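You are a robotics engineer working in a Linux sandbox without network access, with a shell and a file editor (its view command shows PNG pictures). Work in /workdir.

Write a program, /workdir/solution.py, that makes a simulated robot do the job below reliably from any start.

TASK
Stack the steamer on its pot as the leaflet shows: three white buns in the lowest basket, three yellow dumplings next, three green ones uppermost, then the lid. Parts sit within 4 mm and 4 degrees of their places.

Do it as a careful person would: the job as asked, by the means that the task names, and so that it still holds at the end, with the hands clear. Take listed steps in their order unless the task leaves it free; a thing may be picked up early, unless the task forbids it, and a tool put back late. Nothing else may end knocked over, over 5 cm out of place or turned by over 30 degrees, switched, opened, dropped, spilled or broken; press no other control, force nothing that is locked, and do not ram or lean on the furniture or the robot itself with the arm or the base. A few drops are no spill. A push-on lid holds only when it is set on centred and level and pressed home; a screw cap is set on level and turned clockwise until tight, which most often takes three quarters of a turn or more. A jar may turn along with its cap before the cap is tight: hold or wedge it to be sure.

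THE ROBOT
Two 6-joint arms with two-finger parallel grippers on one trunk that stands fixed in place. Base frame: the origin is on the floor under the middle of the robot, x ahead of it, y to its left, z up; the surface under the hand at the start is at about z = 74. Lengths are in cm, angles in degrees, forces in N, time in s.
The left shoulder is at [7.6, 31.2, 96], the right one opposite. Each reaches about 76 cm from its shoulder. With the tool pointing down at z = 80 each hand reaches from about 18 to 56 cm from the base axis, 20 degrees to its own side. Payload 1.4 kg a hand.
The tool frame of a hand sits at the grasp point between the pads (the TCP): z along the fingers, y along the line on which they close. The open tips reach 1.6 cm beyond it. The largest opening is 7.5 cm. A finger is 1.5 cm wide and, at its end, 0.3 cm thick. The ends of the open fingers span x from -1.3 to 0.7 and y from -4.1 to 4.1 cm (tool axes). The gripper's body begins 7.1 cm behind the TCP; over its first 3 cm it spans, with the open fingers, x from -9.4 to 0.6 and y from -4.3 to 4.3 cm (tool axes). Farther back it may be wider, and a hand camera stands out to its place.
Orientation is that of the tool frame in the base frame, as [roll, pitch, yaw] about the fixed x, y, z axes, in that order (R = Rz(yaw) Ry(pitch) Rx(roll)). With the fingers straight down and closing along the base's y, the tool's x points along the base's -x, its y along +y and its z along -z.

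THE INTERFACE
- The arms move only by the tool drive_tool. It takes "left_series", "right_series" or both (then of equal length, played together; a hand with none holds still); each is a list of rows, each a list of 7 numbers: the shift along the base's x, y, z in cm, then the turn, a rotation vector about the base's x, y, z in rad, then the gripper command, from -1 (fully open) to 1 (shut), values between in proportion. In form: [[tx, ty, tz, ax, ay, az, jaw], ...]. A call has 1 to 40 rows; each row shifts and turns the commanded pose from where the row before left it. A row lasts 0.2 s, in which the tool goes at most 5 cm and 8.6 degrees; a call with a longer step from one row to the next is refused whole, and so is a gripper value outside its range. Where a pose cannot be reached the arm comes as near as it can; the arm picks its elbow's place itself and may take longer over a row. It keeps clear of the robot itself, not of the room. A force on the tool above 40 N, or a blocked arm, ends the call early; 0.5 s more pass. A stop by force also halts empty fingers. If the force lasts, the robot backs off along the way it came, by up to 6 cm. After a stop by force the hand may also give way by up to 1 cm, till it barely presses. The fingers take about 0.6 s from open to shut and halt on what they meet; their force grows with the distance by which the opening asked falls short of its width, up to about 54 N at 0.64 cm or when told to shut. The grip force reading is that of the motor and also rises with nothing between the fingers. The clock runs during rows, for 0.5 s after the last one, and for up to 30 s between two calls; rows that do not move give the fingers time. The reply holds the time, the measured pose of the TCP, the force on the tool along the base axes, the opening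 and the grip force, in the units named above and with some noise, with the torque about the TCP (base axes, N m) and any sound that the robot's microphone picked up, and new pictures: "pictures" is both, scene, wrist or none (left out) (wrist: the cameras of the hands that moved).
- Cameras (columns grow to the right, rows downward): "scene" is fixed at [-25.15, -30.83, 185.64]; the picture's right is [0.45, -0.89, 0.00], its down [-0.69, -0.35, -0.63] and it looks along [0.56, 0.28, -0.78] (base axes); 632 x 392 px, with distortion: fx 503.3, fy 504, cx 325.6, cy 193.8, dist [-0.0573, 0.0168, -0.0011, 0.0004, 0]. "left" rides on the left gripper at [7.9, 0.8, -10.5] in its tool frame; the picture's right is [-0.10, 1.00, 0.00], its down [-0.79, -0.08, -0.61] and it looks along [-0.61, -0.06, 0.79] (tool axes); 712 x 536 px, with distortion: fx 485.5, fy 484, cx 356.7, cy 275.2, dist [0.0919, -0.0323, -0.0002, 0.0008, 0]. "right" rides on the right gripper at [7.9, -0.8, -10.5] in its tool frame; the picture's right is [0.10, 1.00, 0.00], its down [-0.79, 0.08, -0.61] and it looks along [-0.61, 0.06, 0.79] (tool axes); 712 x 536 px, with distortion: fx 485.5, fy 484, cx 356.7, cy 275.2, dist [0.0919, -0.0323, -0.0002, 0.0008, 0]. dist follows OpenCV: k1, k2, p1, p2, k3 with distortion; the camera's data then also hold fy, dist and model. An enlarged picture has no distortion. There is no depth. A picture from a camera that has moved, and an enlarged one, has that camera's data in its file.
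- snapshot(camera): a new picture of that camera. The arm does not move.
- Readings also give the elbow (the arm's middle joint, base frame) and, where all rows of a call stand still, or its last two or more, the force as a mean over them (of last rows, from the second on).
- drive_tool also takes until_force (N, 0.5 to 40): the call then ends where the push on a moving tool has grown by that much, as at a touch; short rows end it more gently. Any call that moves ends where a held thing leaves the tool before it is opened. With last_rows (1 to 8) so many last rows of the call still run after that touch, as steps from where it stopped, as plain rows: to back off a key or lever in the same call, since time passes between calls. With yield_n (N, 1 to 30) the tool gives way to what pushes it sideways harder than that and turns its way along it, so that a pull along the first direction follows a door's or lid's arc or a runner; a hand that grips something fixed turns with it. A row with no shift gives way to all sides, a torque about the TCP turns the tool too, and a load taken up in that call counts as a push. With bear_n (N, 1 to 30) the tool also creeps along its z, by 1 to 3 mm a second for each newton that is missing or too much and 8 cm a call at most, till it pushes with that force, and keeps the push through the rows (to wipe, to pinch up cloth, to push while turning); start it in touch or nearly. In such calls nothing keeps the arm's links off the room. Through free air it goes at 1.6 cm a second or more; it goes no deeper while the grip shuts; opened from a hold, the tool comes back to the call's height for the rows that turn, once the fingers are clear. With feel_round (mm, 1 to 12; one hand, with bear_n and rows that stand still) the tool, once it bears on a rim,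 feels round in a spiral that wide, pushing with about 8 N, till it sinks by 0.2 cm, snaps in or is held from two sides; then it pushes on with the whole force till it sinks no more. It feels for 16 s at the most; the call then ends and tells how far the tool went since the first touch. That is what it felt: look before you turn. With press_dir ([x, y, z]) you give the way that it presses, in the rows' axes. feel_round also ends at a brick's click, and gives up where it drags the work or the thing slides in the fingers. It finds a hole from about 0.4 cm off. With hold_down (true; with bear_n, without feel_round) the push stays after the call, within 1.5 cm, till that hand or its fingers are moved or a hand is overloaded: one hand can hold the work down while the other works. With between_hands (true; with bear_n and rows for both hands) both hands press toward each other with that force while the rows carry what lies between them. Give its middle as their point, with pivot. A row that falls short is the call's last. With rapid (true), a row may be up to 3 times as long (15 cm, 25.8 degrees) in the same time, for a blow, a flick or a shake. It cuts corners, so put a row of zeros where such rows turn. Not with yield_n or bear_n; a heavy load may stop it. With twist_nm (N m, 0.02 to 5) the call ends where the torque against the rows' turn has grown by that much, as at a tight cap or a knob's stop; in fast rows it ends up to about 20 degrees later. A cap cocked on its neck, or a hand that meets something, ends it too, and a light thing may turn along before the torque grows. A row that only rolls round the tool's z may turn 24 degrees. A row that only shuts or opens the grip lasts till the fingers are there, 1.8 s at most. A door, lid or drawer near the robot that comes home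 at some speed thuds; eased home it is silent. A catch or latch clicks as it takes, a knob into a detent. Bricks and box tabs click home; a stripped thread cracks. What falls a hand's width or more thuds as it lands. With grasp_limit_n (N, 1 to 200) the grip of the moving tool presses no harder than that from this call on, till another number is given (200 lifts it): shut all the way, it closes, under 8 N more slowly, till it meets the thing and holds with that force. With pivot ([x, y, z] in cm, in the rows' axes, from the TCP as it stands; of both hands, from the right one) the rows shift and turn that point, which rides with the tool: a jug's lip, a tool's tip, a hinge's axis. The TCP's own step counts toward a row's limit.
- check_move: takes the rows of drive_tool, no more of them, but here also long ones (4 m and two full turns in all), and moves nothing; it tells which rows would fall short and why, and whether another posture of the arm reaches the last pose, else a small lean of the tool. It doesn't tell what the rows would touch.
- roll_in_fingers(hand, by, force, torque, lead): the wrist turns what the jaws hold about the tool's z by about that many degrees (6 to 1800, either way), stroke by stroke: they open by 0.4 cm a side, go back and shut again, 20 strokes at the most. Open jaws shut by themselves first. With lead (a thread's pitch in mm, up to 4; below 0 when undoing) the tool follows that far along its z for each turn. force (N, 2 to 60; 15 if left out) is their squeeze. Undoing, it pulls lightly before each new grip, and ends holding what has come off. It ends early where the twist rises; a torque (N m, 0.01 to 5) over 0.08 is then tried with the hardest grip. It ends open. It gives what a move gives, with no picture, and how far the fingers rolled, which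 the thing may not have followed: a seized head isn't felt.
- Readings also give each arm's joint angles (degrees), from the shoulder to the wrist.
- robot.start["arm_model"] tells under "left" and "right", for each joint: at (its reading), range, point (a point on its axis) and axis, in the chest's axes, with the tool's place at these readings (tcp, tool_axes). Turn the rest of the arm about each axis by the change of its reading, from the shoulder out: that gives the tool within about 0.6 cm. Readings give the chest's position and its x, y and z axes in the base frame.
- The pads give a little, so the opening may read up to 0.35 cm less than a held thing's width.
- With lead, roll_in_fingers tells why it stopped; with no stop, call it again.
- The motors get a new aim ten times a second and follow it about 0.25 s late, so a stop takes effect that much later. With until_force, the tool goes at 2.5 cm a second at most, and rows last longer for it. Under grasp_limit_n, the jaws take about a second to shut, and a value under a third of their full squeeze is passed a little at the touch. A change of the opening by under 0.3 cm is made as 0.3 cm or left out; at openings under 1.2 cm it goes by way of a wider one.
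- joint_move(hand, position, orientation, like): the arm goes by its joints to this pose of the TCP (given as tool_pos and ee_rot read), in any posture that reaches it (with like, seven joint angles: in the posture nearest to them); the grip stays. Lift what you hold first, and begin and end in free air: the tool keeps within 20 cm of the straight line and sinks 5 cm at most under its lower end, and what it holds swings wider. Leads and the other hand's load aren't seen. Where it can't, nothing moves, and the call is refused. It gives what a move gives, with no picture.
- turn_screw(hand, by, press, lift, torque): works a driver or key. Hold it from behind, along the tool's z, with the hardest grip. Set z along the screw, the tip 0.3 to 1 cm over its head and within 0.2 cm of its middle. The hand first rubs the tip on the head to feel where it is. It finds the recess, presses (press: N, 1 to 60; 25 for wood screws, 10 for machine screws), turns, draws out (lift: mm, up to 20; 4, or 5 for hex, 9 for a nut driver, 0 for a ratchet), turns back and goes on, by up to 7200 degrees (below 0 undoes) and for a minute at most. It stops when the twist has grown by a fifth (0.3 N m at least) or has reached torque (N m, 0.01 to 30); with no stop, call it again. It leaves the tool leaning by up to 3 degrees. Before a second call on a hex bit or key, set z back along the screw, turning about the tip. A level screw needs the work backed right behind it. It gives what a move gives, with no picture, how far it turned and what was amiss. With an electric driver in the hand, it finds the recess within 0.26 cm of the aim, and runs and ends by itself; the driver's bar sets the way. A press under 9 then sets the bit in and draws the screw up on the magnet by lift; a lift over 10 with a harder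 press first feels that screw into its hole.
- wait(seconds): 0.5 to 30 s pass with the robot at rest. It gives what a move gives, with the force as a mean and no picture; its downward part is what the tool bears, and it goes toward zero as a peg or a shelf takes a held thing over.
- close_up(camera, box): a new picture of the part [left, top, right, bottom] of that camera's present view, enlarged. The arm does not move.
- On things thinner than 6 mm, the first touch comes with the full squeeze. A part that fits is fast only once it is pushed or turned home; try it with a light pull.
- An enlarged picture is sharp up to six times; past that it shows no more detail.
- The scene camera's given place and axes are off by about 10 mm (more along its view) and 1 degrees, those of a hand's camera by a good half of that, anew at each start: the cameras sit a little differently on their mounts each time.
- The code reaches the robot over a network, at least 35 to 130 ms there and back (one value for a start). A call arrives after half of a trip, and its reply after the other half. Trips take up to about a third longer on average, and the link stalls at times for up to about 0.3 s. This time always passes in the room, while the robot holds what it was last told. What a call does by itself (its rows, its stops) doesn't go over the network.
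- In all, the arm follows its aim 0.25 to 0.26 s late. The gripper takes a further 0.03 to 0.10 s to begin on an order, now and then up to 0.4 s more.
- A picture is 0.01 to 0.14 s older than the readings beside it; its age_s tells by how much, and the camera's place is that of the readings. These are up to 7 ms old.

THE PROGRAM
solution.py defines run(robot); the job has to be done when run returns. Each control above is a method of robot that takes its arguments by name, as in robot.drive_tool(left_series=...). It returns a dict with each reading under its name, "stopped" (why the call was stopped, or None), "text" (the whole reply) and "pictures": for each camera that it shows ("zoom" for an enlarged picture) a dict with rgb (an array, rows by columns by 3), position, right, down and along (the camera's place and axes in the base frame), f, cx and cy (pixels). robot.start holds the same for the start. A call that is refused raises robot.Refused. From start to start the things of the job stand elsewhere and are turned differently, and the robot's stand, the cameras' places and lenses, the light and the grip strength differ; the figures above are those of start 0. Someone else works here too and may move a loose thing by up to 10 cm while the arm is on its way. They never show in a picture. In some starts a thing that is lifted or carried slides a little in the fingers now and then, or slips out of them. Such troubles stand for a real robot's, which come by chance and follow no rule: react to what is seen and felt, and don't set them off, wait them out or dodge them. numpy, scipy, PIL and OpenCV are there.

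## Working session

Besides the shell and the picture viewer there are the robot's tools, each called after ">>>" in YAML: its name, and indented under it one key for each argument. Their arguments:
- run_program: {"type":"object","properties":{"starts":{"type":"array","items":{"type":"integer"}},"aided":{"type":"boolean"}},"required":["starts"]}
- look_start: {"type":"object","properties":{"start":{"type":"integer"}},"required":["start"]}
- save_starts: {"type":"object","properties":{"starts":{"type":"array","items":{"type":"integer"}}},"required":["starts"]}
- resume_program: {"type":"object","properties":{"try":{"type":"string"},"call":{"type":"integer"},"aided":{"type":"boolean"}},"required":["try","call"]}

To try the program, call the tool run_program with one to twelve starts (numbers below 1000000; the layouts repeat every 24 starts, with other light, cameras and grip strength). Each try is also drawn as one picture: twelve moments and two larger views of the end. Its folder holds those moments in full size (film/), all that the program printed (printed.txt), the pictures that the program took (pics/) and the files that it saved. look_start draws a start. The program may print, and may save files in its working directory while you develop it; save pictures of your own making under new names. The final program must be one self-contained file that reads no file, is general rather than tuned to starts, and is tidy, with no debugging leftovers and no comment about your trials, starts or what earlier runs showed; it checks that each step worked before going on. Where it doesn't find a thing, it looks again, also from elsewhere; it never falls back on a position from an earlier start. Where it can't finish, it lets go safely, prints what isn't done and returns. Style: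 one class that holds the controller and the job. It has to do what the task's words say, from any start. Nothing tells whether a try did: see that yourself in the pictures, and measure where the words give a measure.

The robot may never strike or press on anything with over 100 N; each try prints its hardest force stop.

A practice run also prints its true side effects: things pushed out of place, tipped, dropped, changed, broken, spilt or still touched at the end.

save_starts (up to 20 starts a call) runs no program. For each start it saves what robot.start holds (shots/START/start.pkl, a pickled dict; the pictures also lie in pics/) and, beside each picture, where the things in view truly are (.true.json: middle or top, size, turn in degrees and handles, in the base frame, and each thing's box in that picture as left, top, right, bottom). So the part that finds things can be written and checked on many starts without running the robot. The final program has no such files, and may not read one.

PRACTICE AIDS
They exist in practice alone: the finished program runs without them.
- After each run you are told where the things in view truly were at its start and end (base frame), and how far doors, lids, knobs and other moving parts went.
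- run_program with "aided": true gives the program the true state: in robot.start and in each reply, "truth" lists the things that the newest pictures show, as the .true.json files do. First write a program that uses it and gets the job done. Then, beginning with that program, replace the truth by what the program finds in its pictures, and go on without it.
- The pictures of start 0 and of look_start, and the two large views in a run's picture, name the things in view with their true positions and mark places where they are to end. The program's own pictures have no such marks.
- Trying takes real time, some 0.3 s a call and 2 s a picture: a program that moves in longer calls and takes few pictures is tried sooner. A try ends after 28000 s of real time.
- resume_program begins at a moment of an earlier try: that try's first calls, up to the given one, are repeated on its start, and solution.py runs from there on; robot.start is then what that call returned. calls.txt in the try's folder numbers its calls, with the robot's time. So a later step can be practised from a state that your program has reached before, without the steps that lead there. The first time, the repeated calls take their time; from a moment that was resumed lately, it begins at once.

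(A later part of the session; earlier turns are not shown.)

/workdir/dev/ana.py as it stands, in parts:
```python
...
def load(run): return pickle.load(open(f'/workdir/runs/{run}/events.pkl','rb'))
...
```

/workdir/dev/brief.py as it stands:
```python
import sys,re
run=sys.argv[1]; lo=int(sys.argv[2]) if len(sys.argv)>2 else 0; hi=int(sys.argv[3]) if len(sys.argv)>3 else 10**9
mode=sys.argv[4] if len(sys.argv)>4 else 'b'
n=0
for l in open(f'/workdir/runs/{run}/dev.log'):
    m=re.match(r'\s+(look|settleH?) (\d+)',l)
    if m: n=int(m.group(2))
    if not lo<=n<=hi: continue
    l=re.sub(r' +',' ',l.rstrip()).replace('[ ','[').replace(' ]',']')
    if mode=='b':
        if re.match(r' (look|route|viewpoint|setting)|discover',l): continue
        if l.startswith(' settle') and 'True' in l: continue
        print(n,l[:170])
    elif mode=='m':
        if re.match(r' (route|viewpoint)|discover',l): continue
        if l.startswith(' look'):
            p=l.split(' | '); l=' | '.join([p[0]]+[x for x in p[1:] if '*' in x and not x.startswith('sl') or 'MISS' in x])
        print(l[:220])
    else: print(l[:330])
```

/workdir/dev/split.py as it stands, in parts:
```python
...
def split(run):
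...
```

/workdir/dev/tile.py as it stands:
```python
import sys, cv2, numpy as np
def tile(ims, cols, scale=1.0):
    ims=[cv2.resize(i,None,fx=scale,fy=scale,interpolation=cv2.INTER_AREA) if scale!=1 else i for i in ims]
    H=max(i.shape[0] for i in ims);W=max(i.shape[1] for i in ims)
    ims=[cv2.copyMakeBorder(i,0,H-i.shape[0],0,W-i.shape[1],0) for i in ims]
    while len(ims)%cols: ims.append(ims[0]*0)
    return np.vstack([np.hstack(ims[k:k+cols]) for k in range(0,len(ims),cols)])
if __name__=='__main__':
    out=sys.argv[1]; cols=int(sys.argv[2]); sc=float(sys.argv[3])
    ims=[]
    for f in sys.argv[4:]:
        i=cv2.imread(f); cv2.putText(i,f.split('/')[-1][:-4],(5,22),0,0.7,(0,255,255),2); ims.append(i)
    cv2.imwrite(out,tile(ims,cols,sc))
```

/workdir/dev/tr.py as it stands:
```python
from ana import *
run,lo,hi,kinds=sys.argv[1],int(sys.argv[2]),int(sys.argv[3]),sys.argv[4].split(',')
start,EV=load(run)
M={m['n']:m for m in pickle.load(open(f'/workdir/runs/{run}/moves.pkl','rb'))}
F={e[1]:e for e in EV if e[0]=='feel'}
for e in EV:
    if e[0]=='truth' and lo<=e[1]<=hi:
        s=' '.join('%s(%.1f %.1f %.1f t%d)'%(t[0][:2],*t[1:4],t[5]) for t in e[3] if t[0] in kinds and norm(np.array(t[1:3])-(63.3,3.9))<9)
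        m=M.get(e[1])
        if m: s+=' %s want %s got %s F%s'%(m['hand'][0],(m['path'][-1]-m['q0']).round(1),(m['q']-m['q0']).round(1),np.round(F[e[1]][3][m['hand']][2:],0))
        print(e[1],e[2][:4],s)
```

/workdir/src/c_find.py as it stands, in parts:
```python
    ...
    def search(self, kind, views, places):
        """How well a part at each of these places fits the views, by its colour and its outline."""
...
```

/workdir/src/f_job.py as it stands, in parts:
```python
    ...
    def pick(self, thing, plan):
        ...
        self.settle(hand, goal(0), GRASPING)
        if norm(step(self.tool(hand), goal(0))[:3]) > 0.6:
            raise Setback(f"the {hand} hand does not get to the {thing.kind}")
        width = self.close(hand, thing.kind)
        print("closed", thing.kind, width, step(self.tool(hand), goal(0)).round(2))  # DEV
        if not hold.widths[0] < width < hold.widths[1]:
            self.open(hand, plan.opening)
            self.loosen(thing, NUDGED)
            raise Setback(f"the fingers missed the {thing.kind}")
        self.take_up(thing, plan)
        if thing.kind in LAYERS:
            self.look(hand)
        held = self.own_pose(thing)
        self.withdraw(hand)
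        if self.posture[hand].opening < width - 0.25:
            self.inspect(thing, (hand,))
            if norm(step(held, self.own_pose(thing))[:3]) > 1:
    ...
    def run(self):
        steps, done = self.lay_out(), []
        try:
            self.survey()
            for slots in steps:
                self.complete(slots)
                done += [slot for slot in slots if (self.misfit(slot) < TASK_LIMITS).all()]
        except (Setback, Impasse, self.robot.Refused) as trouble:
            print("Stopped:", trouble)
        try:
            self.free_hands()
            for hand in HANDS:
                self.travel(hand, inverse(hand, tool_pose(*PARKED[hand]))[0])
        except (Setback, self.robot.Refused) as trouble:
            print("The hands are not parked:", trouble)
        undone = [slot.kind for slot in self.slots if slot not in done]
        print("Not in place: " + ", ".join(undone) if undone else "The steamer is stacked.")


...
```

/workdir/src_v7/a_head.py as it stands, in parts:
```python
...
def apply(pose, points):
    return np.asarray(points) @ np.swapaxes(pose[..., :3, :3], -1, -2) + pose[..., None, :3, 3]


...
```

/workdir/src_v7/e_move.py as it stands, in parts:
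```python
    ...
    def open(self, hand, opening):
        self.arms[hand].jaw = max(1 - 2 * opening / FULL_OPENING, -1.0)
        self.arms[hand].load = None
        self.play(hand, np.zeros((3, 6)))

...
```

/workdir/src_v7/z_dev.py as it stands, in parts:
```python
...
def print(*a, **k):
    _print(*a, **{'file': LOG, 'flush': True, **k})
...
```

```bash
cd /workdir/dev; python3 brief.py 035_start27 147 300 f | grep -v -E "route|viewpoint" | cut -c1-260; python3 tr.py 035_start27 160 300 bun | grep -v -E "chec|wait" | cut -c1-200 | awk 'NR<12 || ($1>255 && $1<282)'
```

```text
 settle 147 True 0 [0.09 0.04 0.06 -0.38 0.04 0.27] -> [0.09 0.04 0.06 -0.38 0.04 0.27]
 release 148 [0.17 0.25 0.37] 5.15
plan bun [56.7 16.9 75.2] left -0.09 6.0 tilt 33.0 incline -9.0 lean 0.0 heads 54.0 -16.0
 look 157 l t337 5 | gr 0.85/3 e[0.08 0.05 -0.04] tl0/0 | bu 1.00/4 e[0.17 0.12 0.01] tl0/0 | gr 0.87/5 e[0.11 -0.01 -0.04] tl0/0
 settle 157 True 0 [0.08 0.14 -0.07 0.07 -0.2 0.75] -> [0.08 0.14 -0.07 0.07 -0.2 0.75]
 look 160 l t341 5 | gr 0.88/0 e[0.08 0.04 -0.04] tl0/0 | bu 0.95/2 e[0.15 0.11 0.] tl0/0 | gr 0.78/1 e[0.11 -0.01 -0.04] tl0/0
 settleH 161 True 1 [0.34 -0.12 0. -0.18 0.11 0.18] -> [0.06 -0.02 0. 0.12 0.73 0.16]
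 settle 164 True 3 [-0.29 0.12 -1.06 0.53 1.84 0.17] -> [-0.06 0.06 -0.04 0.49 0.95 0.16]
closed bun 4.14 [0.33 -0.11 0.1 0.53 -0.13 0.07]
 look 167 l t354 4 | gr 0.85/1 e[0.08 0.04 -0.04] tl0/0 | bu* 1.00/1 e[0.03 0.1 -0.03] tl1/0
 setting merit -0.18 [0. 0. 0.4 -0. -0. -117.] held [0.93 0.19 2.02 85.76 -122.41 -13.34]
EVENT 170 stopped in row 30 (left hand): the held thing left the tool; the commanded pose is now the measured one []
SHORT 170 stopped in row 30 (left hand): the held thing left the tool; the commanded pose is now the measured one []
the bun slipped out of the left hand
 look 176 l t376 6 | ba 0.94/1 e[0.09 -0.08 -0.01] tl0/0 | bu 0.85/3 e[-0.01 -0.04 -0.02] tl0/0 | bu 0.84/2 e[-0.01 -0.04 -0.01] tl0/0 | sl -0.0 sh0.91 n6013 est -0.3
seek bun [60.8 4.6 82.4] 0.61 [60.1 6.2 80.4]
 look 180 l t380 8 | ba 0.94/1 e[0.08 -0.07 -0.01] tl0/0 | bu 0.90/2 e[0. -0.03 -0.02] tl0/0 | bu 0.81/1 e[-0.01 -0.03 -0.03] tl0/0 | sl 0.1 sh0.88 n2961 est -0.3
 look 184 r t385 7 | ba 0.95/4 e[0.05 -0.06 -0.01] tl0/0 | bu 0.82/5 e[0.01 0.01 -0.01] tl0/0
 look 188 l t393 4 | ba 0.95/0 e[0.06 -0.06 -0.01] tl0/0 | bu 0.92/0 e[0.01 0.01 -0.01] tl0/0 | bu 0.85/1 e[-0.02 -0.02 -0.03] tl0/0 | sl -0.3 sh0.90 n5173 est -0.3
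 look 192 r t398 7 | ba 0.92/0 e[0.04 -0.06 -0.01] tl0/0 | bu 0.85/3 e[0.02 0.01 -0.01] tl0/0
discover bun [60.1 7.2 80.41] 0.56 | 0.79 0/7 g0.0 | 0.75 100/137 g0.0 | 0.72 101/136 g0.0 | 0.71 111/138 g0.1 | 0.70 113/137 g0.1 [0.89 0.9 0.9 0.88]
 look 180 l t398 8 | ba 0.94/0 e[0.05 -0.06 -0.01] tl0/0 | bu 0.78/1 e[-0.01 -0.03 -0.01] tl0/0 | bu 0.85/1 e[-0.02 -0.02 -0.03] tl0/0 | sl -0.1 sh0.88 n2960 est -0.3
 look 184 r t398 8 | ba 0.95/2 e[0.04 -0.06 -0.01] tl0/0 | bu 0.83/1 e[0.03 -0.01 -0.01] tl0/0 | bu 0.88/1 e[0. -0.02 -0.01] tl0/0
 look 188 l t398 5 | ba 0.96/0 e[0.04 -0.06 -0.01] tl0/0 | bu 0.95/0 e[0.02 -0.01 -0.01] tl0/0 | bu 0.95/0 e[-0. -0.01 -0.01] tl0/0 | bu 0.82/1 e[-0.02 -0.02 -0.03] tl0/0 | sl -0.5 sh0.90 n5158 est -0.3
 look 192 r t398 8 | ba 0.92/0 e[0.04 -0.06 -0.01] tl0/0 | bu 0.87/0 e[0.02 -0.01 -0.01] tl0/0 | bu 0.87/0 e[0. -0.02 -0.01] tl0/0
plan stray bun [64.4 7.3 82.] right -3.4 5.5 {'head': np.float64(37.5), 'tilt': np.float64(52.0), 'roll': np.int64(0), 'askew': np.float64(-0.0), 'put': np.float64(-0.75), 'cost': 0.3}
 look 199 r t425 3 | ba 0.85/8 e[0.04 -0.05 -0.02] tl0/0 | bu 1.00/7 e[0.02 -0. 0.] tl0/0 | bu 1.00/4 e[-0. -0. -0.] tl0/0
 settle 199 True 0 [0.07 -0.05 0.41 0.55 -0.34 -0.07] -> [0.07 -0.05 0.41 0.55 -0.34 -0.07]
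 look 202 r t429 0 |
 settleH 202 True 0 [-0.09 0.02 -0. -1.06 1.75 0.06] -> [-0.09 0.02 -0. -1.06 1.75 0.06]
 settle 206 True 4 [-0.23 -0.07 -0.91 -1.47 2.42 0.06] -> [0.1 0.02 -0.14 -0.58 1.32 0.24]
closed bun 3.86 [0.15 0.06 -0.12 -0.42 1.18 0.21]
 look 209 r t441 0 |
 aside -0.77 [44.4 9.2 78.7 -53. 119. 25.8] lean 1.0
 settle 216 True 3 [0.22 0.13 -0.57 -0.3 0.03 -0.05] -> [0.11 0.05 0.06 -0.55 0.34 -0.09]
 release 217 [0.69 0.68 0.69] 5.87
a stray bun had to go back to the board first
 look 222 l t468 5 | ba 0.93/1 e[0.05 -0.06 -0.02] tl0/0 | bu 0.84/4 e[-0.01 -0.02 -0.03] tl0/0
seek bun [44.7 9.6 77.2] 0.72 [44.7 9.7 75.2]
 look 226 l t472 5 | ba 0.98/4 e[0.05 -0.05 -0.02] tl0/0 | bu 0.81/2 e[-0.02 -0.01 -0.03] tl0/0
 look 231 r t480 6 | bu 0.30/2 MISS | bu 0.43/12 MISS
 look 235 l t486 7 | ba 0.91/2 e[0.04 -0.06 -0.01] tl0/0 | bu 0.96/0 e[-0.02 -0.02 -0.03] tl0/0
 look 239 r t490 8 | bu 0.90/0 e[-0.02 -0.01 -0.03] tl0/0
discover bun [44.35 9.65 75.2] 0.85 | 0.88 0/-129 g0.0 | 0.81 1/-156 g0.0 | 0.67 176/70 g-0.8 | 0.66 173/34 g-0.8 | 0.65 176/-152 g-0.8 [1. 0.97 1. 0.97]
 look 226 l t490 6 | ba 0.98/3 e[0.04 -0.06 -0.01] tl0/0 | bu 0.71/1 e[-0.02 -0. -0.03] tl0/0
 look 231 r t490 7 | bu 0.39/1 MISS | bu 0.54/14 MISS
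 look 235 l t490 8 | ba 0.91/1 e[0.04 -0.06 -0.01] tl0/0 | bu 0.96/0 e[-0.03 -0.01 -0.03] tl0/0
 look 239 r t490 9 | bu 0.95/1 e[-0.03 0. -0.03] tl0/0
plan bun [44.5 9.6 75.2] left -0.06 6.0 tilt 33.0 incline -9.0 lean 0.0 heads -84.0 -16.0
 look 246 l t515 6 | sh 0.95/6 e[0.01 0.14 -0.05] tl0/0 | bu 1.00/1 e[0.1 0.29 -0.01] tl0/0 | gr 0.92/0 e[-0.02 0.21 -0.04] tl0/0 | sh 0.82/7 e[0.04 0.36 -0.05] tl0/0
 settle 246 True 0 [-0.09 -0.17 -0.07 0.61 -0.44 -0.94] -> [-0.09 -0.17 -0.07 0.61 -0.44 -0.94]
 look 249 l t519 5 | sh 0.97/4 e[0.01 0.14 -0.05] tl0/0 | bu 1.00/1 e[0.1 0.3 -0.02] tl0/0 | gr 0.83/0 e[-0.02 0.22 -0.04] tl0/0 | sh 0.95/2 e[0.04 0.36 -0.04] tl0/0
 settleH 252 True 3 [0.42 -0.05 0. 0.18 -0.46 0.05] -> [0.02 0.01 0. 0.27 0.47 -0.06]
 settle 253 True 1 [-0.38 0.17 -0.99 0.74 1.71 -0.05] -> [0.01 -0. -0.1 0.22 0.52 -0.08]
closed bun 4.0 [0.06 -0.01 0.06 0.2 0.35 -0.07]
 look 256 l t532 4 | sh 0.95/2 e[0.02 0.15 -0.05] tl0/0 | sh 0.95/1 e[0.04 0.36 -0.04] tl0/0 | bu* 0.96/2 e[0.02 0.33 -0.02] tl1/1
 setting merit -0.09 [0. 0. 0.8 0. 0. 21.] held [0.95 0.18 1.98 -87.08 -129.34 34.35]
 look 261 l t545 5 | ba 0.93/2 e[0.05 -0.06 -0.01] tl0/0 | bu 1.00/1 e[-0.03 0. -0.03] tl0/0 | bu* 0.93/0 e[0. 0.02 -0.04] tl5/4 | sl -0.6 sh0.78 n1573 est -0.3
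 look 263 r t547 8 | ba 0.98/2 e[0.05 -0.06 -0.01] tl0/0 | bu 0.33/6 MISS | bu 0.40/11 MISS | bu 0.70/1 e[-0.05 0.01 -0.02] tl0/0 | bu* 0.96/1 e[0. 0.01 -0.09] tl5/4
 setting merit 0.02 [0. 0. 0.4 0. 0. 24.] held [0.99 0.16 2.01 -87.24 -129.2 33.55]
 settle 264 True 1 [0.59 -0.34 -0.69 0.13 -0.55 3.43] -> [0.07 -0.15 0.23 0.61 -0.14 1.01]
 settleH 268 True 3 [-0.23 0.22 0. 1.48 3.33 0.2] -> [-0.04 -0.03 0. 0.9 2.06 0.07]
 gap 0.16 drop 0.59
 settleH 271 False 3 [-0.08 -0. 0. 0.99 2.23 0.07] -> [-0.17 0.04 0. 1.09 2.45 0.07]
 settle 277 False 3 [-1.14 0.52 -1.07 2.23 4.87 0.06] -> [-0.84 0.39 -0.75 1.51 3.64 0.09]
 release 278 [0.66 0.79 0.92] 5.89
 look 284 l t592 5 | ba 0.98/1 e[0.13 -0.04 -0.01] tl0/0 | bu 0.53/2 MISS e[-1.4 5.92 -0.] tl0/0 | bu 0.55/12 MISS e[-1.4 5.92 -0.] tl0/0 | bu 0.81/4 e[0.03 -0.06 -0.02] tl0/0 | bu 0.85/0 e[-0.03 0.01 -0.01] tl0/0
 look 284 l t592 6 | ba 0.99/0 e[0.13 -0.04 -0.01] tl0/0 | bu 0.80/0 e[-0.02 0.01 -0.01] tl0/0 | bu 0.88/5 e[0.02 -0.05 -0.02] tl0/0 | bu 0.65/13 e[0.55 4.41 0.74] tl5/0
 look 289 r t604 5 | ba 1.00/4 e[0.1 -0.04 -0.01] tl0/0 | bu 0.81/3 e[0.01 -0.06 -0.03] tl0/0 | bu 0.69/6 e[0.83 4.29 0.12] tl7/0 | sl -0.5 sh0.87 n2081 est -0.3
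 look 293 l t609 6 | ba 1.00/2 e[0.09 -0.02 -0.01] tl0/0 | bu 0.85/0 e[-0.06 0.01 -0.01] tl0/0 | bu 0.85/2 e[0.79 4.31 0.2] tl6/0
reviewed bun [0.31 0.02 0.35 0.] [2, 3, 2]
reviewed bun [2.69 0.21 5.86 0.] [2, 3, 2]
reviewed bun [1.06 0. 0.03 0.] [2, 3, 2]
plan bun [66.5 5.9 80.6] right 0.28 6.9 tilt 57.0 incline -7.0 lean 0.0 heads 51.0 56.0
 look 300 r t626 1 | ba 0.97/2 e[0.09 -0.02 -0.01] tl0/0
160 snap bu(65.8 1.5 82.1 t0) bu(64.3 7.5 82.1 t0)
161 driv bu(65.8 1.5 82.1 t0) bu(64.3 7.5 82.1 t0) l want [ 0.1  0.   0.  -1.   0.3  0. ] got [ 0.  -0.1 -0.  -0.8  0.1 -0. ] F[-2. -0. -2.]
162 driv bu(65.8 1.5 82.1 t0) bu(64.3 7.5 82.1 t0) l want [ 0.   1.2  0.  -0.1  0.   0. ] got [-0.1  1.2 -0.  -0.6 -0.   0.1] F[-2.  1.  2.]
163 driv bu(65.8 1.5 82.1 t0) bu(64.3 7.5 82.1 t0) l want [0.2 0.  0.  0.5 0.2 0. ] got [ 0.1 -0.1  0.   0.   0.1  0. ] F[ 3. -1. -2.]
164 driv bu(65.8 1.5 82.1 t0) bu(64.3 7.5 82.1 t0) l want [0.1 0.  0.  0.5 0.3 0. ] got [ 0.  -0.   0.   0.3  0.2  0. ] F[ 4. -3. -1.]
165 driv bu(65.8 1.5 82.1 t0) bu(64.3 7.5 82.1 t0)
167 snap bu(65.8 1.5 82.1 t0) bu(64.3 7.5 82.1 t0)
168 driv bu(65.8 1.5 82.1 t0) bu(64.3 7.5 82.1 t0) l want [-0.1 -6.2  4.2 -1.2 -0.3 -0. ] got [-0.3 -6.4  4.3 -1.2 -0.4 -0.2] F[12. -5. -2.]
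170 driv bu(65.8 1.5 82.1 t0) bu(64.3 7.5 82.1 t0) bu(58.4 6.8 82.6 t91)
171 join bu(65.8 1.5 82.1 t0) bu(64.3 7.5 82.1 t0) bu(58.4 6.8 82.6 t91)
173 driv bu(65.8 1.5 82.1 t0) bu(64.3 7.5 82.1 t0) bu(58.4 6.8 82.6 t91) l want [ 12.9 -16.7  23.3   5.3  27.8 -61.5] got [ 12.9 -16.5  22.8   5.7  27.4 -60.8] F[ 0.  1. -1.]
256 snap bu(65.8 1.5 82.1 t0) bu(58.4 6.2 82.6 t91)
257 driv bu(65.8 1.5 82.1 t0) bu(58.4 6.2 82.6 t91) l want [ 0.2 -6.3  2.5  0.6  0.4  0. ] got [ 0.2 -6.7  2.7  0.9  0.5  0.1] F[ 8. -3. -3.]
259 driv bu(65.8 1.5 82.1 t0) bu(59.2 3.4 89.1 t4) bu(58.4 6.2 82.6 t91) l want [ -5.4  21.7 -56.6  16.8 -33.4 -65.6] got [ -5.6  20.8 -55.2  17.4 -33.1 -65.3] F[-6.  4. -2.]
261 snap bu(65.8 1.5 82.1 t0) bu(59.2 3.4 89.1 t4) bu(58.4 6.2 82.6 t91)
263 snap bu(65.8 1.5 82.1 t0) bu(59.2 3.4 89.1 t4) bu(58.4 6.2 82.6 t91)
264 driv bu(65.8 1.5 82.1 t0) bu(59.7 3.3 88.1 t4) bu(58.4 6.2 82.6 t91) l want [-0.4  1.1  0.  -1.8 -1.8 -2.4] got [-0.2  1.3  0.1 -1.7 -1.4 -2.3] F[-5.  3.  0.]
265 driv bu(65.8 1.5 82.1 t0) bu(60.3 2.7 84.5 t4) bu(58.1 6.4 82.6 t91) l want [-0.5  3.9  2.1 -4.2 -1.4 -0.8] got [-0.6  3.2  2.2 -5.5 -1.5 -0.7] F[-2.  2.  4.]
266 driv bu(65.8 1.5 82.1 t0) bu(60.3 2.9 84.6 t4) bu(58.1 6.5 82.6 t96) l want [ 0.5  0.  -0.6  1.4  0.   0. ] got [ 0.5  0.4 -1.6  1.6 -0.   0. ] F[-7.  3. -3.]
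267 driv bu(65.8 1.5 82.1 t0) bu(60.2 2.9 84.7 t4) bu(58.2 6.5 82.6 t98) l want [-0.5  0.  -0.6  1.   0.2  0. ] got [-0.3 -0.3  0.3  0.1  0.2  0. ] F[ 3. -1. -2.]
268 driv bu(65.8 1.5 82.1 t0) bu(60.2 2.9 85.1 t4) bu(58.2 6.5 82.6 t98) l want [-0.1  0.  -0.7  0.8  0.   0. ] got [-0.   0.4 -1.6  1.4 -0.1 -0. ] F[-7.  4. -3.]
269 driv bu(65.8 1.5 82.1 t0) bu(60.0 3.0 85.0 t3) bu(58.2 6.5 82.6 t98) l want [0.  0.  0.  0.2 0.  0. ] got [ 0.1 -0.1  0.2  0.7  0.   0. ] F[-2.  2. -2.]
270 driv bu(65.8 1.5 82.1 t0) bu(60.0 3.0 85.0 t3) bu(58.2 6.5 82.6 t98) l want [-0.1  0.   0.  -0.6  0.   0. ] got [-0.1 -0.1  0.1 -0.2 -0.  -0. ] F[ 0.  1. -1.]
271 driv bu(65.8 1.5 82.1 t0) bu(60.3 2.8 85.2 t4) bu(58.2 6.5 82.6 t98) l want [ 0.   0.   0.  -0.4  0.   0. ] got [ 0.  -0.   0.  -0.9 -0.   0. ] F[ 4. -1. -2.]
272 driv bu(65.8 1.5 82.1 t0) bu(60.4 2.8 84.2 t4) bu(58.2 6.5 82.5 t91) l want [0.  2.4 0.  0.  0.  0. ] got [-0.   1.4 -0.4 -0.7 -0.1 -0. ] F[-10.   5.   2.]
273 driv bu(65.8 1.5 82.1 t0) bu(60.6 2.7 84.0 t4) bu(58.2 6.5 82.5 t92) l want [0.  1.4 0.  0.  0.  0. ] got [ 0.   0.7 -0.6 -0.4 -0.   0. ] F[-14.   6.   3.]
274 driv bu(65.8 1.5 82.1 t0) bu(60.8 2.6 83.8 t4) bu(58.2 6.6 82.5 t92) l want [0.  1.1 0.  0.  0.  0. ] got [-0.  -0.   0.5 -0.8  0.   0. ] F[-1.  0.  4.]
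275 driv bu(65.8 1.5 82.1 t0) bu(60.7 2.6 83.6 t4) bu(58.1 6.6 82.4 t93) l want [0.  0.5 0.  2.8 0.  0. ] got [-0.   1.1 -1.8  1.4  0.   0.1] F[-12.   6.   2.]
276 driv bu(65.8 1.5 82.1 t0) bu(60.6 2.6 83.5 t4) bu(58.1 6.6 82.4 t94) l want [0.  0.3 0.  2.6 0.  0. ] got [ 0.   0.  -0.   0.3 -0.   0. ] F[-11.   5.   2.]
277 driv bu(65.7 1.6 82.1 t0) bu(60.5 2.7 83.5 t3) bu(58.0 6.6 82.4 t95) l want [0.  0.3 0.  2.3 0.  0. ] got [-0.1  0.2 -0.6  0.8 -0.1 -0. ] F[-12.   7.  -0.]
278 driv bu(65.7 1.6 82.1 t0) bu(60.5 2.7 82.1 t0) bu(58.1 6.8 82.4 t103)
279 driv bu(65.7 1.6 82.1 t0) bu(60.6 2.6 82.1 t0) bu(58.0 6.6 82.2 t122) l want [ -0.1 -12.2   9.8  -2.8  -0.1  -0.1] got [  0.2 -11.7   8.2  -1.5   0.1  -0.3] F[14. -7.  2.]
281 driv bu(65.7 1.6 82.1 t0) bu(60.6 2.6 82.1 t0) bu(58.0 6.6 82.2 t122) l want [ 16.5  -6.9   5.3  16.1  31.8 -83. ] got [ 16.6  -7.    5.5  16.6  31.8 -82.5] F[2. 0. 0.]
```

```bash
cd /workdir/dev; cut -c5- t29_b.txt | awk '{printf "%s %s %s %s %s %s %s/%s %s;  ", $1,$3,$5,$7,$9,$11,$18,$16,$20; if (NR%2==0) print ""}'; python3 tile.py t.png 3 0.75 ../runs/035_start27/v{176,180,184,188,192,261}.jpg
```

```text
start1 -0.1 0.999 0.10li 0.06 14 84/84 0.917;  start0 0.6 1.000 0.12sh 0.07 14 84/84 0.922;  
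start2 0.5 0.998 0.13sh 0.08 14 87/87 0.934;  start3 -0.2 1.000 0.13gr 0.06 14 90/90 0.932;  
start4 -0.2 0.998 0.15gr 0.08 14 87/87 0.937;  start5 0.7 0.998 0.15sh 0.08 14 86/88 0.906;  
start6 -0.5 0.999 0.13sh 0.07 14 83/83 0.914;  start7 0.9 0.999 0.10gr 0.06 14 92/92 0.931;  
start8 -0.5 0.999 0.13bu 0.06 14 87/87 0.919;  start9 0.3 0.998 0.14gr 0.07 14 91/91 0.929;  
start10 0.7 0.998 0.14sh 0.07 14 92/92 0.917;  start11 ValueError('zero-size to operation which no / ;  
start12 -0.7 0.999 0.10gr 0.06 14 81/81 0.926;  start13 0.8 0.998 0.13sh 0.08 14 85/85 0.921;  
start15 -0.0 1.000 0.10gr 0.06 14 88/88 0.927;  start14 -0.3 0.997 0.63bu 0.19 14 84/85 0.914;  
start17 ValueError('zero-size to operation which no / ;  start16 0.2 0.999 0.09bu 0.06 14 90/90 0.928;  
start18 -1.1 0.998 0.11li 0.07 14 82/82 0.928;  start19 0.6 1.000 0.15bu 0.07 14 89/89 0.920;  
start20 1.0 0.998 0.14sh 0.07 14 87/87 0.918;  start21 0.1 0.999 0.11sh 0.05 14 90/90 0.938;  
start22 -0.6 0.999 0.12bu 0.06 14 91/91 0.918;  start23 -0.8 0.999 0.10bu 0.06 14 81/83 0.914;  
start26 0.2 0.999 0.17gr 0.08 14 85/87 0.907;  start25 -0.7 0.998 0.16sh 0.09 14 85/85 0.941;  
start27 -0.6 0.999 0.10sh 0.07 14 87/89 0.906;  start28 -0.1 0.998 0.14gr 0.08 14 89/89 0.943;  
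start29 0.4 0.998 0.21sh 0.10 14 81/81 0.943;  start30 -0.4 0.999 0.15sh 0.08 14 85/85 0.926;  
start31 1.3 0.999 0.14gr 0.06 14 88/88 0.924;  start32 -0.2 0.998 0.19sh 0.07 14 84/86 0.911;  
start33 -0.0 0.997 0.16sh 0.09 14 91/91 0.926;  start34 0.5 0.998 0.11sh 0.08 14 91/91 0.921;  
start36 -0.6 1.001 0.13bu 0.06 14 83/83 0.914;  start35 0.9 0.999 0.13sh 0.07 14 89/89 0.908;  
start37 0.7 0.998 0.13sh 0.07 14 85/85 0.920;  start38 -0.1 0.999 0.19sh 0.07 14 88/88 0.919;  
start39 0.1 1.001 0.14gr 0.06 14 87/87 0.903;  start40 0.1 0.998 0.16sh 0.07 14 90/90 0.923;  
start41 0.5 0.999 0.15gr 0.08 14 87/87 0.925;  start42 -0.8 0.999 0.11bu 0.07 14 83/85 0.903;  
start43 0.5 0.998 0.17gr 0.07 14 85/85 0.925;  start44 1.0 0.999 0.14sh 0.07 14 84/84 0.933;  
start45 0.2 0.999 0.15sh 0.08 14 90/90 0.919;  start46 -1.0 0.998 0.14gr 0.07 14 91/91 0.935;  
start47 -0.4 0.999 0.11bu 0.07 14 83/83 0.927;  start48 0.8 0.998 0.11sh 0.07 14 88/88 0.921;  
start49 -0.4 0.998 0.15sh 0.07 14 80/82 0.935;  start50 0.3 0.999 0.11bu 0.07 14 84/89 0.874;  
start51 -0.2 0.999 0.10bu 0.06 14 89/89 0.925;  
```

View /workdir/dev/t.png

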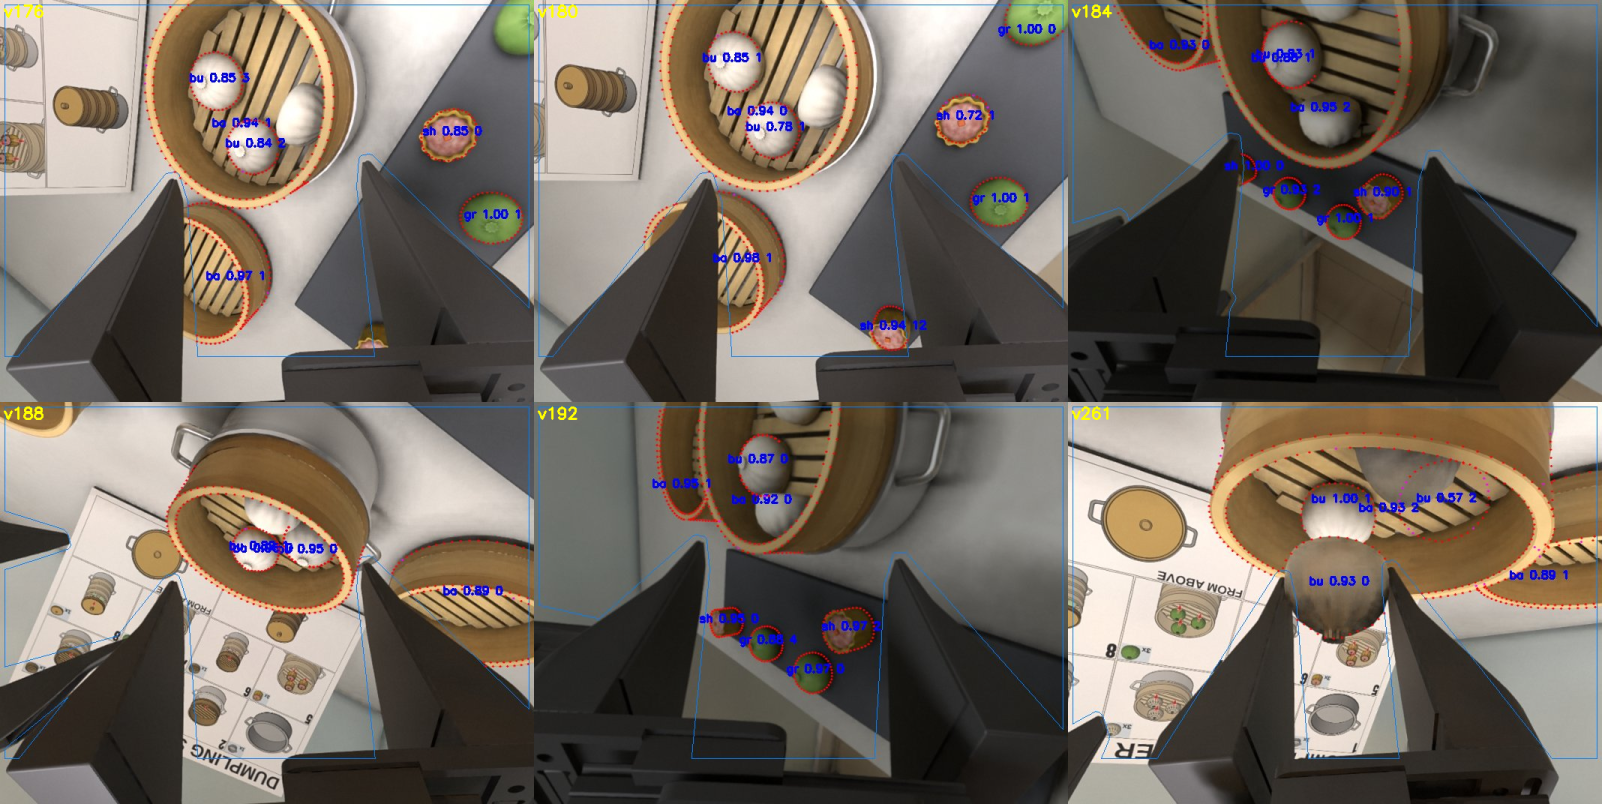

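```bash
cd /workdir/runs; for d in 028_* 029_* 031_* 032_* 033_* 035_*; do n=$(grep -c -E "slipped out|no longer where|hangs too|missed the|does not get|not seen" $d/dev.log); if [ $n -gt 0 ]; then echo "$d: $(grep -E "slipped out|no longer where|hangs too|missed the|does not get|not seen|Stopped|stacked" $d/dev.log | sed -E 's/the (bun|green|shumai|basket|lid) slipped out of the (l|r).*/SLIP-\1/; s/(a|the) (\w+) is no longer.*/MOVED-\2/; s/the fingers missed the /miss-/; s/the \w+ hand does not get to the /noget-/; s/The steamer is stacked./OK/; s/the (\w+) hangs.*/loose-\1/' | uniq -c | awk '{printf "%s%s ", $2, ($1>1?"x"$1:"")}')"; fi; done; ls -d 028_* 029_* 031_* 032_* 033_* 035_* | wc -l; cat ../dev/drops.py
```

```text
029_start1: SLIP-shumai OK 
029_start22: loose-shumai SLIP-basket OK 
029_start5: MOVED-green OK 
029_start7: MOVED-bun SLIP-green Stopped: 
029_start9: the OK 
031_start30: MOVED-shumai OK 
031_start36: SLIP-bun MOVED-bun the SLIP-shumai Stopped: 
033_start25: MOVED-shumai Stopped: 
033_start27: MOVED-shumai Stopped: 
033_start32: MOVED-green OK 
033_start36: MOVED-shumai Stopped: 
033_start39: SLIP-bun SLIP-green Stopped: 
033_start43: SLIP-bun OK 
035_start25: MOVED-green OK 
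035_start27: SLIP-bun miss-bunx2 MOVED-bun noget-bunx2 SLIP-bunx2 noget-bun Stopped: 
035_start43: noget-green OK 
035_start45: SLIP-bun MOVED-bun OK 
035_start48: MOVED-basket SLIP-basket OK 
035_start49: MOVED-basket Stopped: 
66
from ana import *
for run in sys.argv[1:]:
    start,EV=load(run)
    seen=set()
    for e in EV:
        if e[0]=='truth':
            for t in e[3]:
                key=(t[0],round(t[1]/2),round(t[2]/2),round(t[5]/20))
                if t[5]>35 and key not in seen:
                    seen.add(key); print(run,e[1],t[0],np.round(t[1:],1))
```

```bash
cd /workdir/dev; python3 brief.py 035_start48 0 1000 b | cut -c1-150 | grep -v -E "gap|release|closed (bun|shumai|green)|reviewed (bun|shumai|green)|plan (bun|shumai|green)"; python3 - <<'E'
from ana import *
s,EV=load('035_start48'); last=None
for e in EV:
    if e[0]=='truth':
        p=[t for t in e[3] if t[0]=='pot']
        if p and p[0][1:3]!=last: last=p[0][1:3]; print(e[1],p[0],[t[1:] for t in e[3] if t[0]=='basket' and abs(t[1]-63)<5])
E
```

```text
0 handles 45.6
0 plan basket [71. 38.6 74.] left 2.11 4.0 tilt 40.0 incline 0.0 lean 0.0 heads 36.0 36.0
47 a basket is no longer where it was
52 seek basket [71. 38.6 76.] 0.67 [81.1 37.7 74.]
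60 plan basket [80.9 37.8 74.] left 0.97 4.0 tilt 60.0 incline 0.0 lean 24.0 heads 29.0 41.0
77 closed basket 0.46 [0.01 0.07 -0.15 0.33 0.8 0.75]
77 EVENT 81 stopped in row 7 (left hand): the held thing left the tool; the commanded pose is now the measured one []
77 SHORT 81 stopped in row 7 (left hand): the held thing left the tool; the commanded pose is now the measured one []
77 the basket slipped out of the left hand
87 seek basket [82.6 36.5 76.] 0.73 [78.3 43.3 74.]
95 plan basket [78.3 43.5 74.] left 1.34 4.0 tilt 60.0 incline 0.0 lean 8.0 heads 37.0 37.0
110 closed basket 0.55 [0.29 0.1 0. 1.76 -1.01 1.59]
128 seated? [0.13 -0.03 0.15 -0.33 -0.97 -49.47] 0.0
139 reviewed basket [0.1 0.04 0.19 0.06] [2]
247 plan basket [79.9 17.4 74.] left 1.03 4.0 tilt 60.0 incline 0.0 lean 24.0 heads 17.0 18.0
262 closed basket 0.58 [0.18 -0.04 0.51 -0.35 -1.05 -0.05]
285 seated? [0.95 -0.08 0.41 2.85 -5.02 -59.63] -0.0
294 seated? [0.3 -0.33 0.41 -2.29 -0.33 -59.46] -0.2
303 seated? [0.09 -0.04 0.36 -1.74 0.66 -59.05] -0.2
314 reviewed basket [0.61 0.43 4.39 0.8] [2]
314 plan basket [62.5 4.4 84.6] left 2.11 4.0 tilt 40.0 incline 0.0 lean 0.0 heads 15.0 17.0
335  settle 335 False 6 [0.06 0. -0.35 0.11 0.49 0.09] -> [-0.03 -0.09 0.09 -0.4 0.82 -0.16]
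335 closed basket 0.61 [-0.09 0.25 -0.11 -0.49 1.3 0.06]
354 seated? [0.05 0.03 0.15 0.14 -0.46 -62.82] 0.2
365 reviewed basket [0.23 0.08 0.04 0.77] [2]
469 plan basket [46.5 -15.3 74.] right 1.81 4.0 tilt 56.0 incline 0.0 lean 0.0 heads 54.0 -11.0
484 closed basket 0.64 [0.04 0.02 -0.1 0.67 1.47 0.07]
504 seated? [0.02 -0.06 0.09 -0.53 -0.64 -107.38] 0.8
515 reviewed basket [0.19 0.05 0.38 0.79] [2]
606  settleH 606 False 6 [-0.1 -0.05 -0. 1.32 2.57 -0.2] -> [-0.05 0.11 0. 1.03 1.86 -0.05]
609  settleH 609 False 3 [-0.05 0.11 0. 1.03 1.86 -0.05] -> [-0.11 0.07 0. 1.06 1.93 -0.1]
613  settle 613 False 3 [-0.18 0.12 -0.01 1.14 2.1 -0.09] -> [-0.4 0.27 -0.74 1.52 2.77 -0.02]
642  settle 642 False 6 [-0.02 -0.07 -0.3 0.95 2.4 -0.03] -> [-0.24 0.09 -0.01 0.71 1.73 0.05]
671 plan lid [27.5 -7.3 74.] right 2.36 5.0 tilt 60.0 incline 0.0 lean 0.0 heads 114.0 34.0
688 closed lid 2.32 [-0.02 -0.04 0.07 0.6 0.82 -0.76]
707 seated? [0.03 0.01 0.1 1.06 0.23 -129.21] 0
718 reviewed lid [0.16 0.02 0.32 0.] [2]
718 The steamer is stacked.
718 END 722 1315.7
1 ('pot', 63.3, 3.9, 77.0, -135.0, 0) []
336 ('pot', 63.4, 3.9, 77.0, -135.0, 0) [(63.7, 3.8, 82.1, -134.0, 0), (63.6, 3.5, 87.5, -131.0, 3)]
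```

```bash
cd /workdir/dev; cat wid2.py; timeout 200 python3 wid2.py 035 bun,shumai,green | cut -c1-200 | head -40
```

```text
from ana import *
rows=[]
for d in sorted(sum((glob.glob(f'/workdir/runs/{b}_*') for b in sys.argv[1].split(',')),[])):
    run=d.split('/')[-1]
    try: start,EV=load(run)
    except Exception: continue
    F={e[1]:e for e in EV if e[0]=='feel'}
    ups=[e for e in EV if e[0]=='op' and e[2]=='take_up']; ends=[e[1] for e in EV if e[0]=='op' and e[2] in('hand_over','lose')]
    for e in ups:
        tid=e[3][0][1]; kind,_,hand=e[4][tid]
        if kind not in sys.argv[2].split(','): continue
        g=e[3][1][1]['grip']
        end=min([n for n in ends if n>e[1]],default=max(F))
        w=np.array([F[n][3][hand][:2] for n in range(e[1],end+1) if n in F])
        jumps=[(i+1,w[i,0],w[i,1],w[i+1,0],w[i+1,1]) for i in range(len(w)-1) if abs(w[i+1,0]-w[i,0])>0.12]
        rows.append((abs(np.degrees(np.arcsin(g[2,1]))),np.degrees(np.arccos(-g[2,2])),run[:3]+' '+run[9:],w[0,0],w[:,1].mean(),jumps[:2]))
for r in sorted(rows,key=lambda r:(round(r[0]),r[3])): print('inc %.0f tilt %.0f %s w%.2f f%.1f'%r[:5],*['| %d: %.2f/%.1f>%.2f/%.1f'%j for j in r[5]])
inc 0 tilt 54 035 45 w2.90 f6.1 | 2: 2.90/5.6>2.59/6.2
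inc 0 tilt 51 035 44 w2.91 f5.6
inc 0 tilt 36 035 50 w2.92 f5.5
inc 0 tilt 51 035 43 w2.93 f5.8
inc 0 tilt 54 035 49 w2.93 f5.7
inc 0 tilt 51 035 44 w2.94 f5.4
inc 0 tilt 51 035 45 w2.94 f5.7
inc 0 tilt 54 035 49 w2.94 f5.4
inc 0 tilt 54 035 51 w2.94 f5.5
inc 0 tilt 36 035 45 w2.95 f5.6
inc 0 tilt 36 035 47 w2.95 f5.1
inc 0 tilt 54 035 25 w2.96 f4.6
inc 0 tilt 51 035 36 w2.96 f5.4
inc 0 tilt 33 035 36 w2.96 f6.0
inc 0 tilt 54 035 48 w2.96 f4.9
inc 0 tilt 57 035 51 w2.96 f4.7
inc 0 tilt 36 035 43 w2.97 f4.4
inc 0 tilt 54 035 25 w2.98 f4.7
inc 0 tilt 51 035 36 w2.98 f4.6
inc 0 tilt 36 035 51 w2.98 f5.4
inc 0 tilt 36 035 48 w2.99 f5.3
inc 0 tilt 48 035 36 w3.00 f4.8
inc 0 tilt 54 035 39 w3.01 f4.5
inc 0 tilt 39 035 49 w3.02 f4.2
inc 0 tilt 39 035 51 w3.02 f4.8
inc 0 tilt 39 035 51 w3.02 f4.3
inc 0 tilt 54 035 25 w3.04 f3.6
inc 0 tilt 54 035 25 w3.04 f4.5
inc 0 tilt 54 035 47 w3.04 f4.4
inc 0 tilt 54 035 43 w3.05 f4.2
inc 0 tilt 36 035 25 w3.06 f4.0
inc 0 tilt 36 035 49 w3.06 f3.9
inc 0 tilt 51 035 39 w3.07 f4.0
inc 0 tilt 54 035 47 w3.08 f3.7
inc 0 tilt 36 035 44 w3.10 f3.4
inc 0 tilt 51 035 50 w3.12 f2.9
inc 0 tilt 51 035 50 w3.12 f3.1
inc 0 tilt 48 035 48 w3.13 f3.3
inc 0 tilt 36 035 39 w3.14 f3.4
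inc 0 tilt 57 035 45 w3.19 f5.5
```

```bash
cd /workdir/dev; cat > sl2.py <<'E'
import re,glob,numpy as np,collections
from scipy.spatial.transform import Rotation as R
res=collections.defaultdict(list)
for b in ('028','029','031','032','033','035'):
    for d in sorted(glob.glob(f'/workdir/runs/{b}_*')):
        ev=[];cur=None;n=0
        for l in open(d+'/dev.log'):
            if l.startswith('closed'): kind=l.split()[1]; cur=None; n+=1
            m=re.search(r'held \[(.*)\]',l)
            if m:
                h=np.array(m.group(1).split(),float)
                if cur is not None and kind in('bun','green','shumai','lid'):
                    a=np.degrees(np.arccos(min(1,R.from_rotvec(cur[3:],degrees=True).apply([0,0,1])@R.from_rotvec(h[3:],degrees=True).apply([0,0,1]))))
                    s=np.linalg.norm(h[:3]-cur[:3])
                    if s>0.4 or a>7: ev.append('%s%d:%.1f/%.0f'%(kind[:2],n,s,a))
                cur=h
            m=re.search(r'stopped in row (\d+).*left the tool',l)
            if m and l.startswith('EVENT'): ev.append('SLIP-%s%d@%s'%(kind[:2],n,m.group(1)))
            elif 'slipped out' in l and not (ev and ev[-1].startswith('SLIP')): ev.append('slip-%s%d'%(kind[:2],n))
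        res[int(d.split('start')[1])].append(b[1:]+'['+' '.join(ev[:6])+']')
for k in sorted(res): 
    if any('[]' not in x for x in res[k]): print(k,*res[k])
print([k for k in sorted(res) if all('[]' in x for x in res[k])])
E
python3 sl2.py
```

```text
Traceback (most recent call last):
  File "/workdir/dev/sl2.py", line 18, in <module>
    if m and l.startswith('EVENT'): ev.append('SLIP-%s%d@%s'%(kind[:2],n,m.group(1)))
                                                              ^^^^
NameError: name 'kind' is not defined
```

```bash
cd /workdir/dev; sed -i "s/ev=\[\];cur=None;n=0/ev=[];cur=None;n=0;kind='??'/" sl2.py; python3 sl2.py
```

```text
0 28[SLIP-??0@9 SLIP-??0@8]
1 28[SLIP-??0@9 SLIP-??0@8 SLIP-??0@7 SLIP-??0@8 SLIP-??0@8 SLIP-??0@7] 29[SLIP-sh9@8]
2 28[SLIP-??0@9 SLIP-??0@8 SLIP-??0@8 SLIP-??0@7] 29[] 32[SLIP-??0@7]
3 28[SLIP-??0@8 SLIP-??0@8 SLIP-??0@7] 29[]
4 29[li13:1.1/11]
5 28[SLIP-??0@8 SLIP-??0@8 SLIP-??0@8 SLIP-??0@8 SLIP-??0@8] 29[]
7 28[SLIP-??0@8 SLIP-??0@6] 29[SLIP-gr16@9]
8 28[SLIP-??0@9 SLIP-??0@8 SLIP-??0@8 SLIP-??0@8] 32[SLIP-??0@9]
15 28[SLIP-??0@8 SLIP-??0@8] 32[]
16 28[SLIP-??0@7 SLIP-??0@7 SLIP-??0@7 SLIP-??0@9 SLIP-??0@9 SLIP-??0@7]
19 28[SLIP-??0@1 SLIP-??0@7] 32[]
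22 29[SLIP-ba10@12]
25 33[SLIP-sh8@7] 35[sh6:0.4/5]
27 33[SLIP-sh8@6 SLIP-sh9@6 SLIP-sh10@6 SLIP-sh10@6 SLIP-sh11@6] 35[SLIP-bu4@30]
31 31[li15:0.7/1] 33[SLIP-sh9@8]
36 31[SLIP-bu2@17 SLIP-sh10@9] 33[SLIP-sh8@11] 35[li16:0.8/1]
39 33[SLIP-bu2@12 SLIP-gr14@8] 35[bu2:0.4/0]
43 33[SLIP-bu2@9 SLIP-sh9@6] 35[]
45 35[SLIP-bu6@10]
48 35[SLIP-ba1@7]
50 35[SLIP-bu4@1]
[6, 9, 10, 14, 20, 21, 23, 26, 28, 29, 30, 32, 33, 34, 35, 37, 38, 40, 41, 42, 44, 46, 47, 49, 51]
```

```bash
cd /workdir/dev; grep -n -B6 -A6 "left the tool" ../runs/035_start50/dev.log | cut -c1-220; cat feel.py; for x in "035_start45 292 298" "035_start27 164 171" ; do python3 feel.py $x; done
```

```text
129-   route l -9 0 7 ends [5.5 1.3] least 1.3
130-   look 207 l t422 1 | ba 0.79/5 e[-0.13  0.1  -0.  ] tl0/0
131-   settle 208 True 1 [ 0.01  0.48 -0.2  -0.36  0.05  0.82] -> [-0.04  0.04 -0.18 -0.32 -0.01  0.52]
132-   look 211 l t427 0 | 
133-   settleH 212 True 1 [ 0.27 -0.01 -0.   -0.14  0.13  0.3 ] -> [ 0.1  -0.01  0.   -0.09  0.86  0.27]
134-   settle 214 True 2 [-0.23  0.03 -1.39  0.06  2.    0.26] -> [-0.08  0.03 -0.08  0.01  1.59  0.22]
135:EVENT 215 stopped in row 1 (left hand): the held thing left the tool; the commanded pose is now the measured one []
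136:SHORT 215 stopped in row 1 (left hand): the held thing left the tool; the commanded pose is now the measured one []
137-the left hand was stopped
138-plan basket [79.3 16.  74. ] left 1.01 4.0 tilt 60.0 incline 0.0 lean 24.0 heads 11.0 24.0
139-   viewpoint r merit -1.2 heading 43 slant 50.0 span 29 roll 120.0
140-   route l -9 0 7 ends [2.4 1.3] least 1.3
141-   look 222 l t445 1 | ba 0.90/21 e[ 0.81  0.6  -0.  ] tl1/0 | ba 0.94/3 e[ 0.81  0.6  -0.  ] tl1/0
142-   settle 222 True 0 [ 0.22 -0.18 -0.35 -0.6   0.42 -0.26] -> [ 0.22 -0.18 -0.35 -0.6   0.42 -0.26]
from ana import *
run,lo,hi=sys.argv[1],int(sys.argv[2]),int(sys.argv[3])
start,EV=load(run)
for e in EV:
    if e[0]=='feel' and lo<=e[1]<=hi: print(e[1],e[2],e[3]['left'],e[3]['right'])
292 502.7 (6.86, 0.1, -4.7, -0.2, 3.7) (7.5, 0.0, 2.4, 0.4, 0.3)
293 504.4 (6.86, 0.1, -4.7, 0.3, 3.7) (7.5, 0.1, 3.0, -0.1, 0.2)
294 510.2 (4.01, 2.4, -5.0, 0.5, 4.1) (7.5, 0.0, 1.5, 0.2, 0.0)
295 511.3 (4.01, 2.2, -5.2, 1.0, 3.7) (7.5, 0.0, 2.0, -0.1, 0.6)
297 514.9 (2.16, 0.1, 0.0, -0.1, -0.4) (7.5, 0.1, -0.4, -0.4, 0.5)
298 515.7 (1.25, 0.1, -0.6, -0.2, -0.9) (7.5, 0.1, 0.2, -0.4, 0.2)
164 347.5 (5.99, 0.0, 3.7, -2.8, -0.6) (7.5, 0.0, 1.4, 0.9, -0.5)
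165 352.6 (4.14, 1.8, 0.2, -0.9, 0.6) (7.5, 0.0, 2.5, 1.0, 0.3)
166 353.8 (4.14, 2.3, -0.7, -0.9, -0.2) (7.5, 0.1, 2.7, 0.9, 0.0)
168 356.9 (4.14, 2.2, 11.7, -5.0, -2.2) (7.5, 0.1, 1.4, 1.5, 1.5)
170 366.6 (1.15, 0.1, -2.7, 0.8, -1.6) (7.5, 0.1, 0.9, 0.2, 0.0)
171 367.4 (0.0, 0.5, 1.1, -0.3, -0.1) (7.5, 0.0, 0.7, -0.6, 0.0)
```

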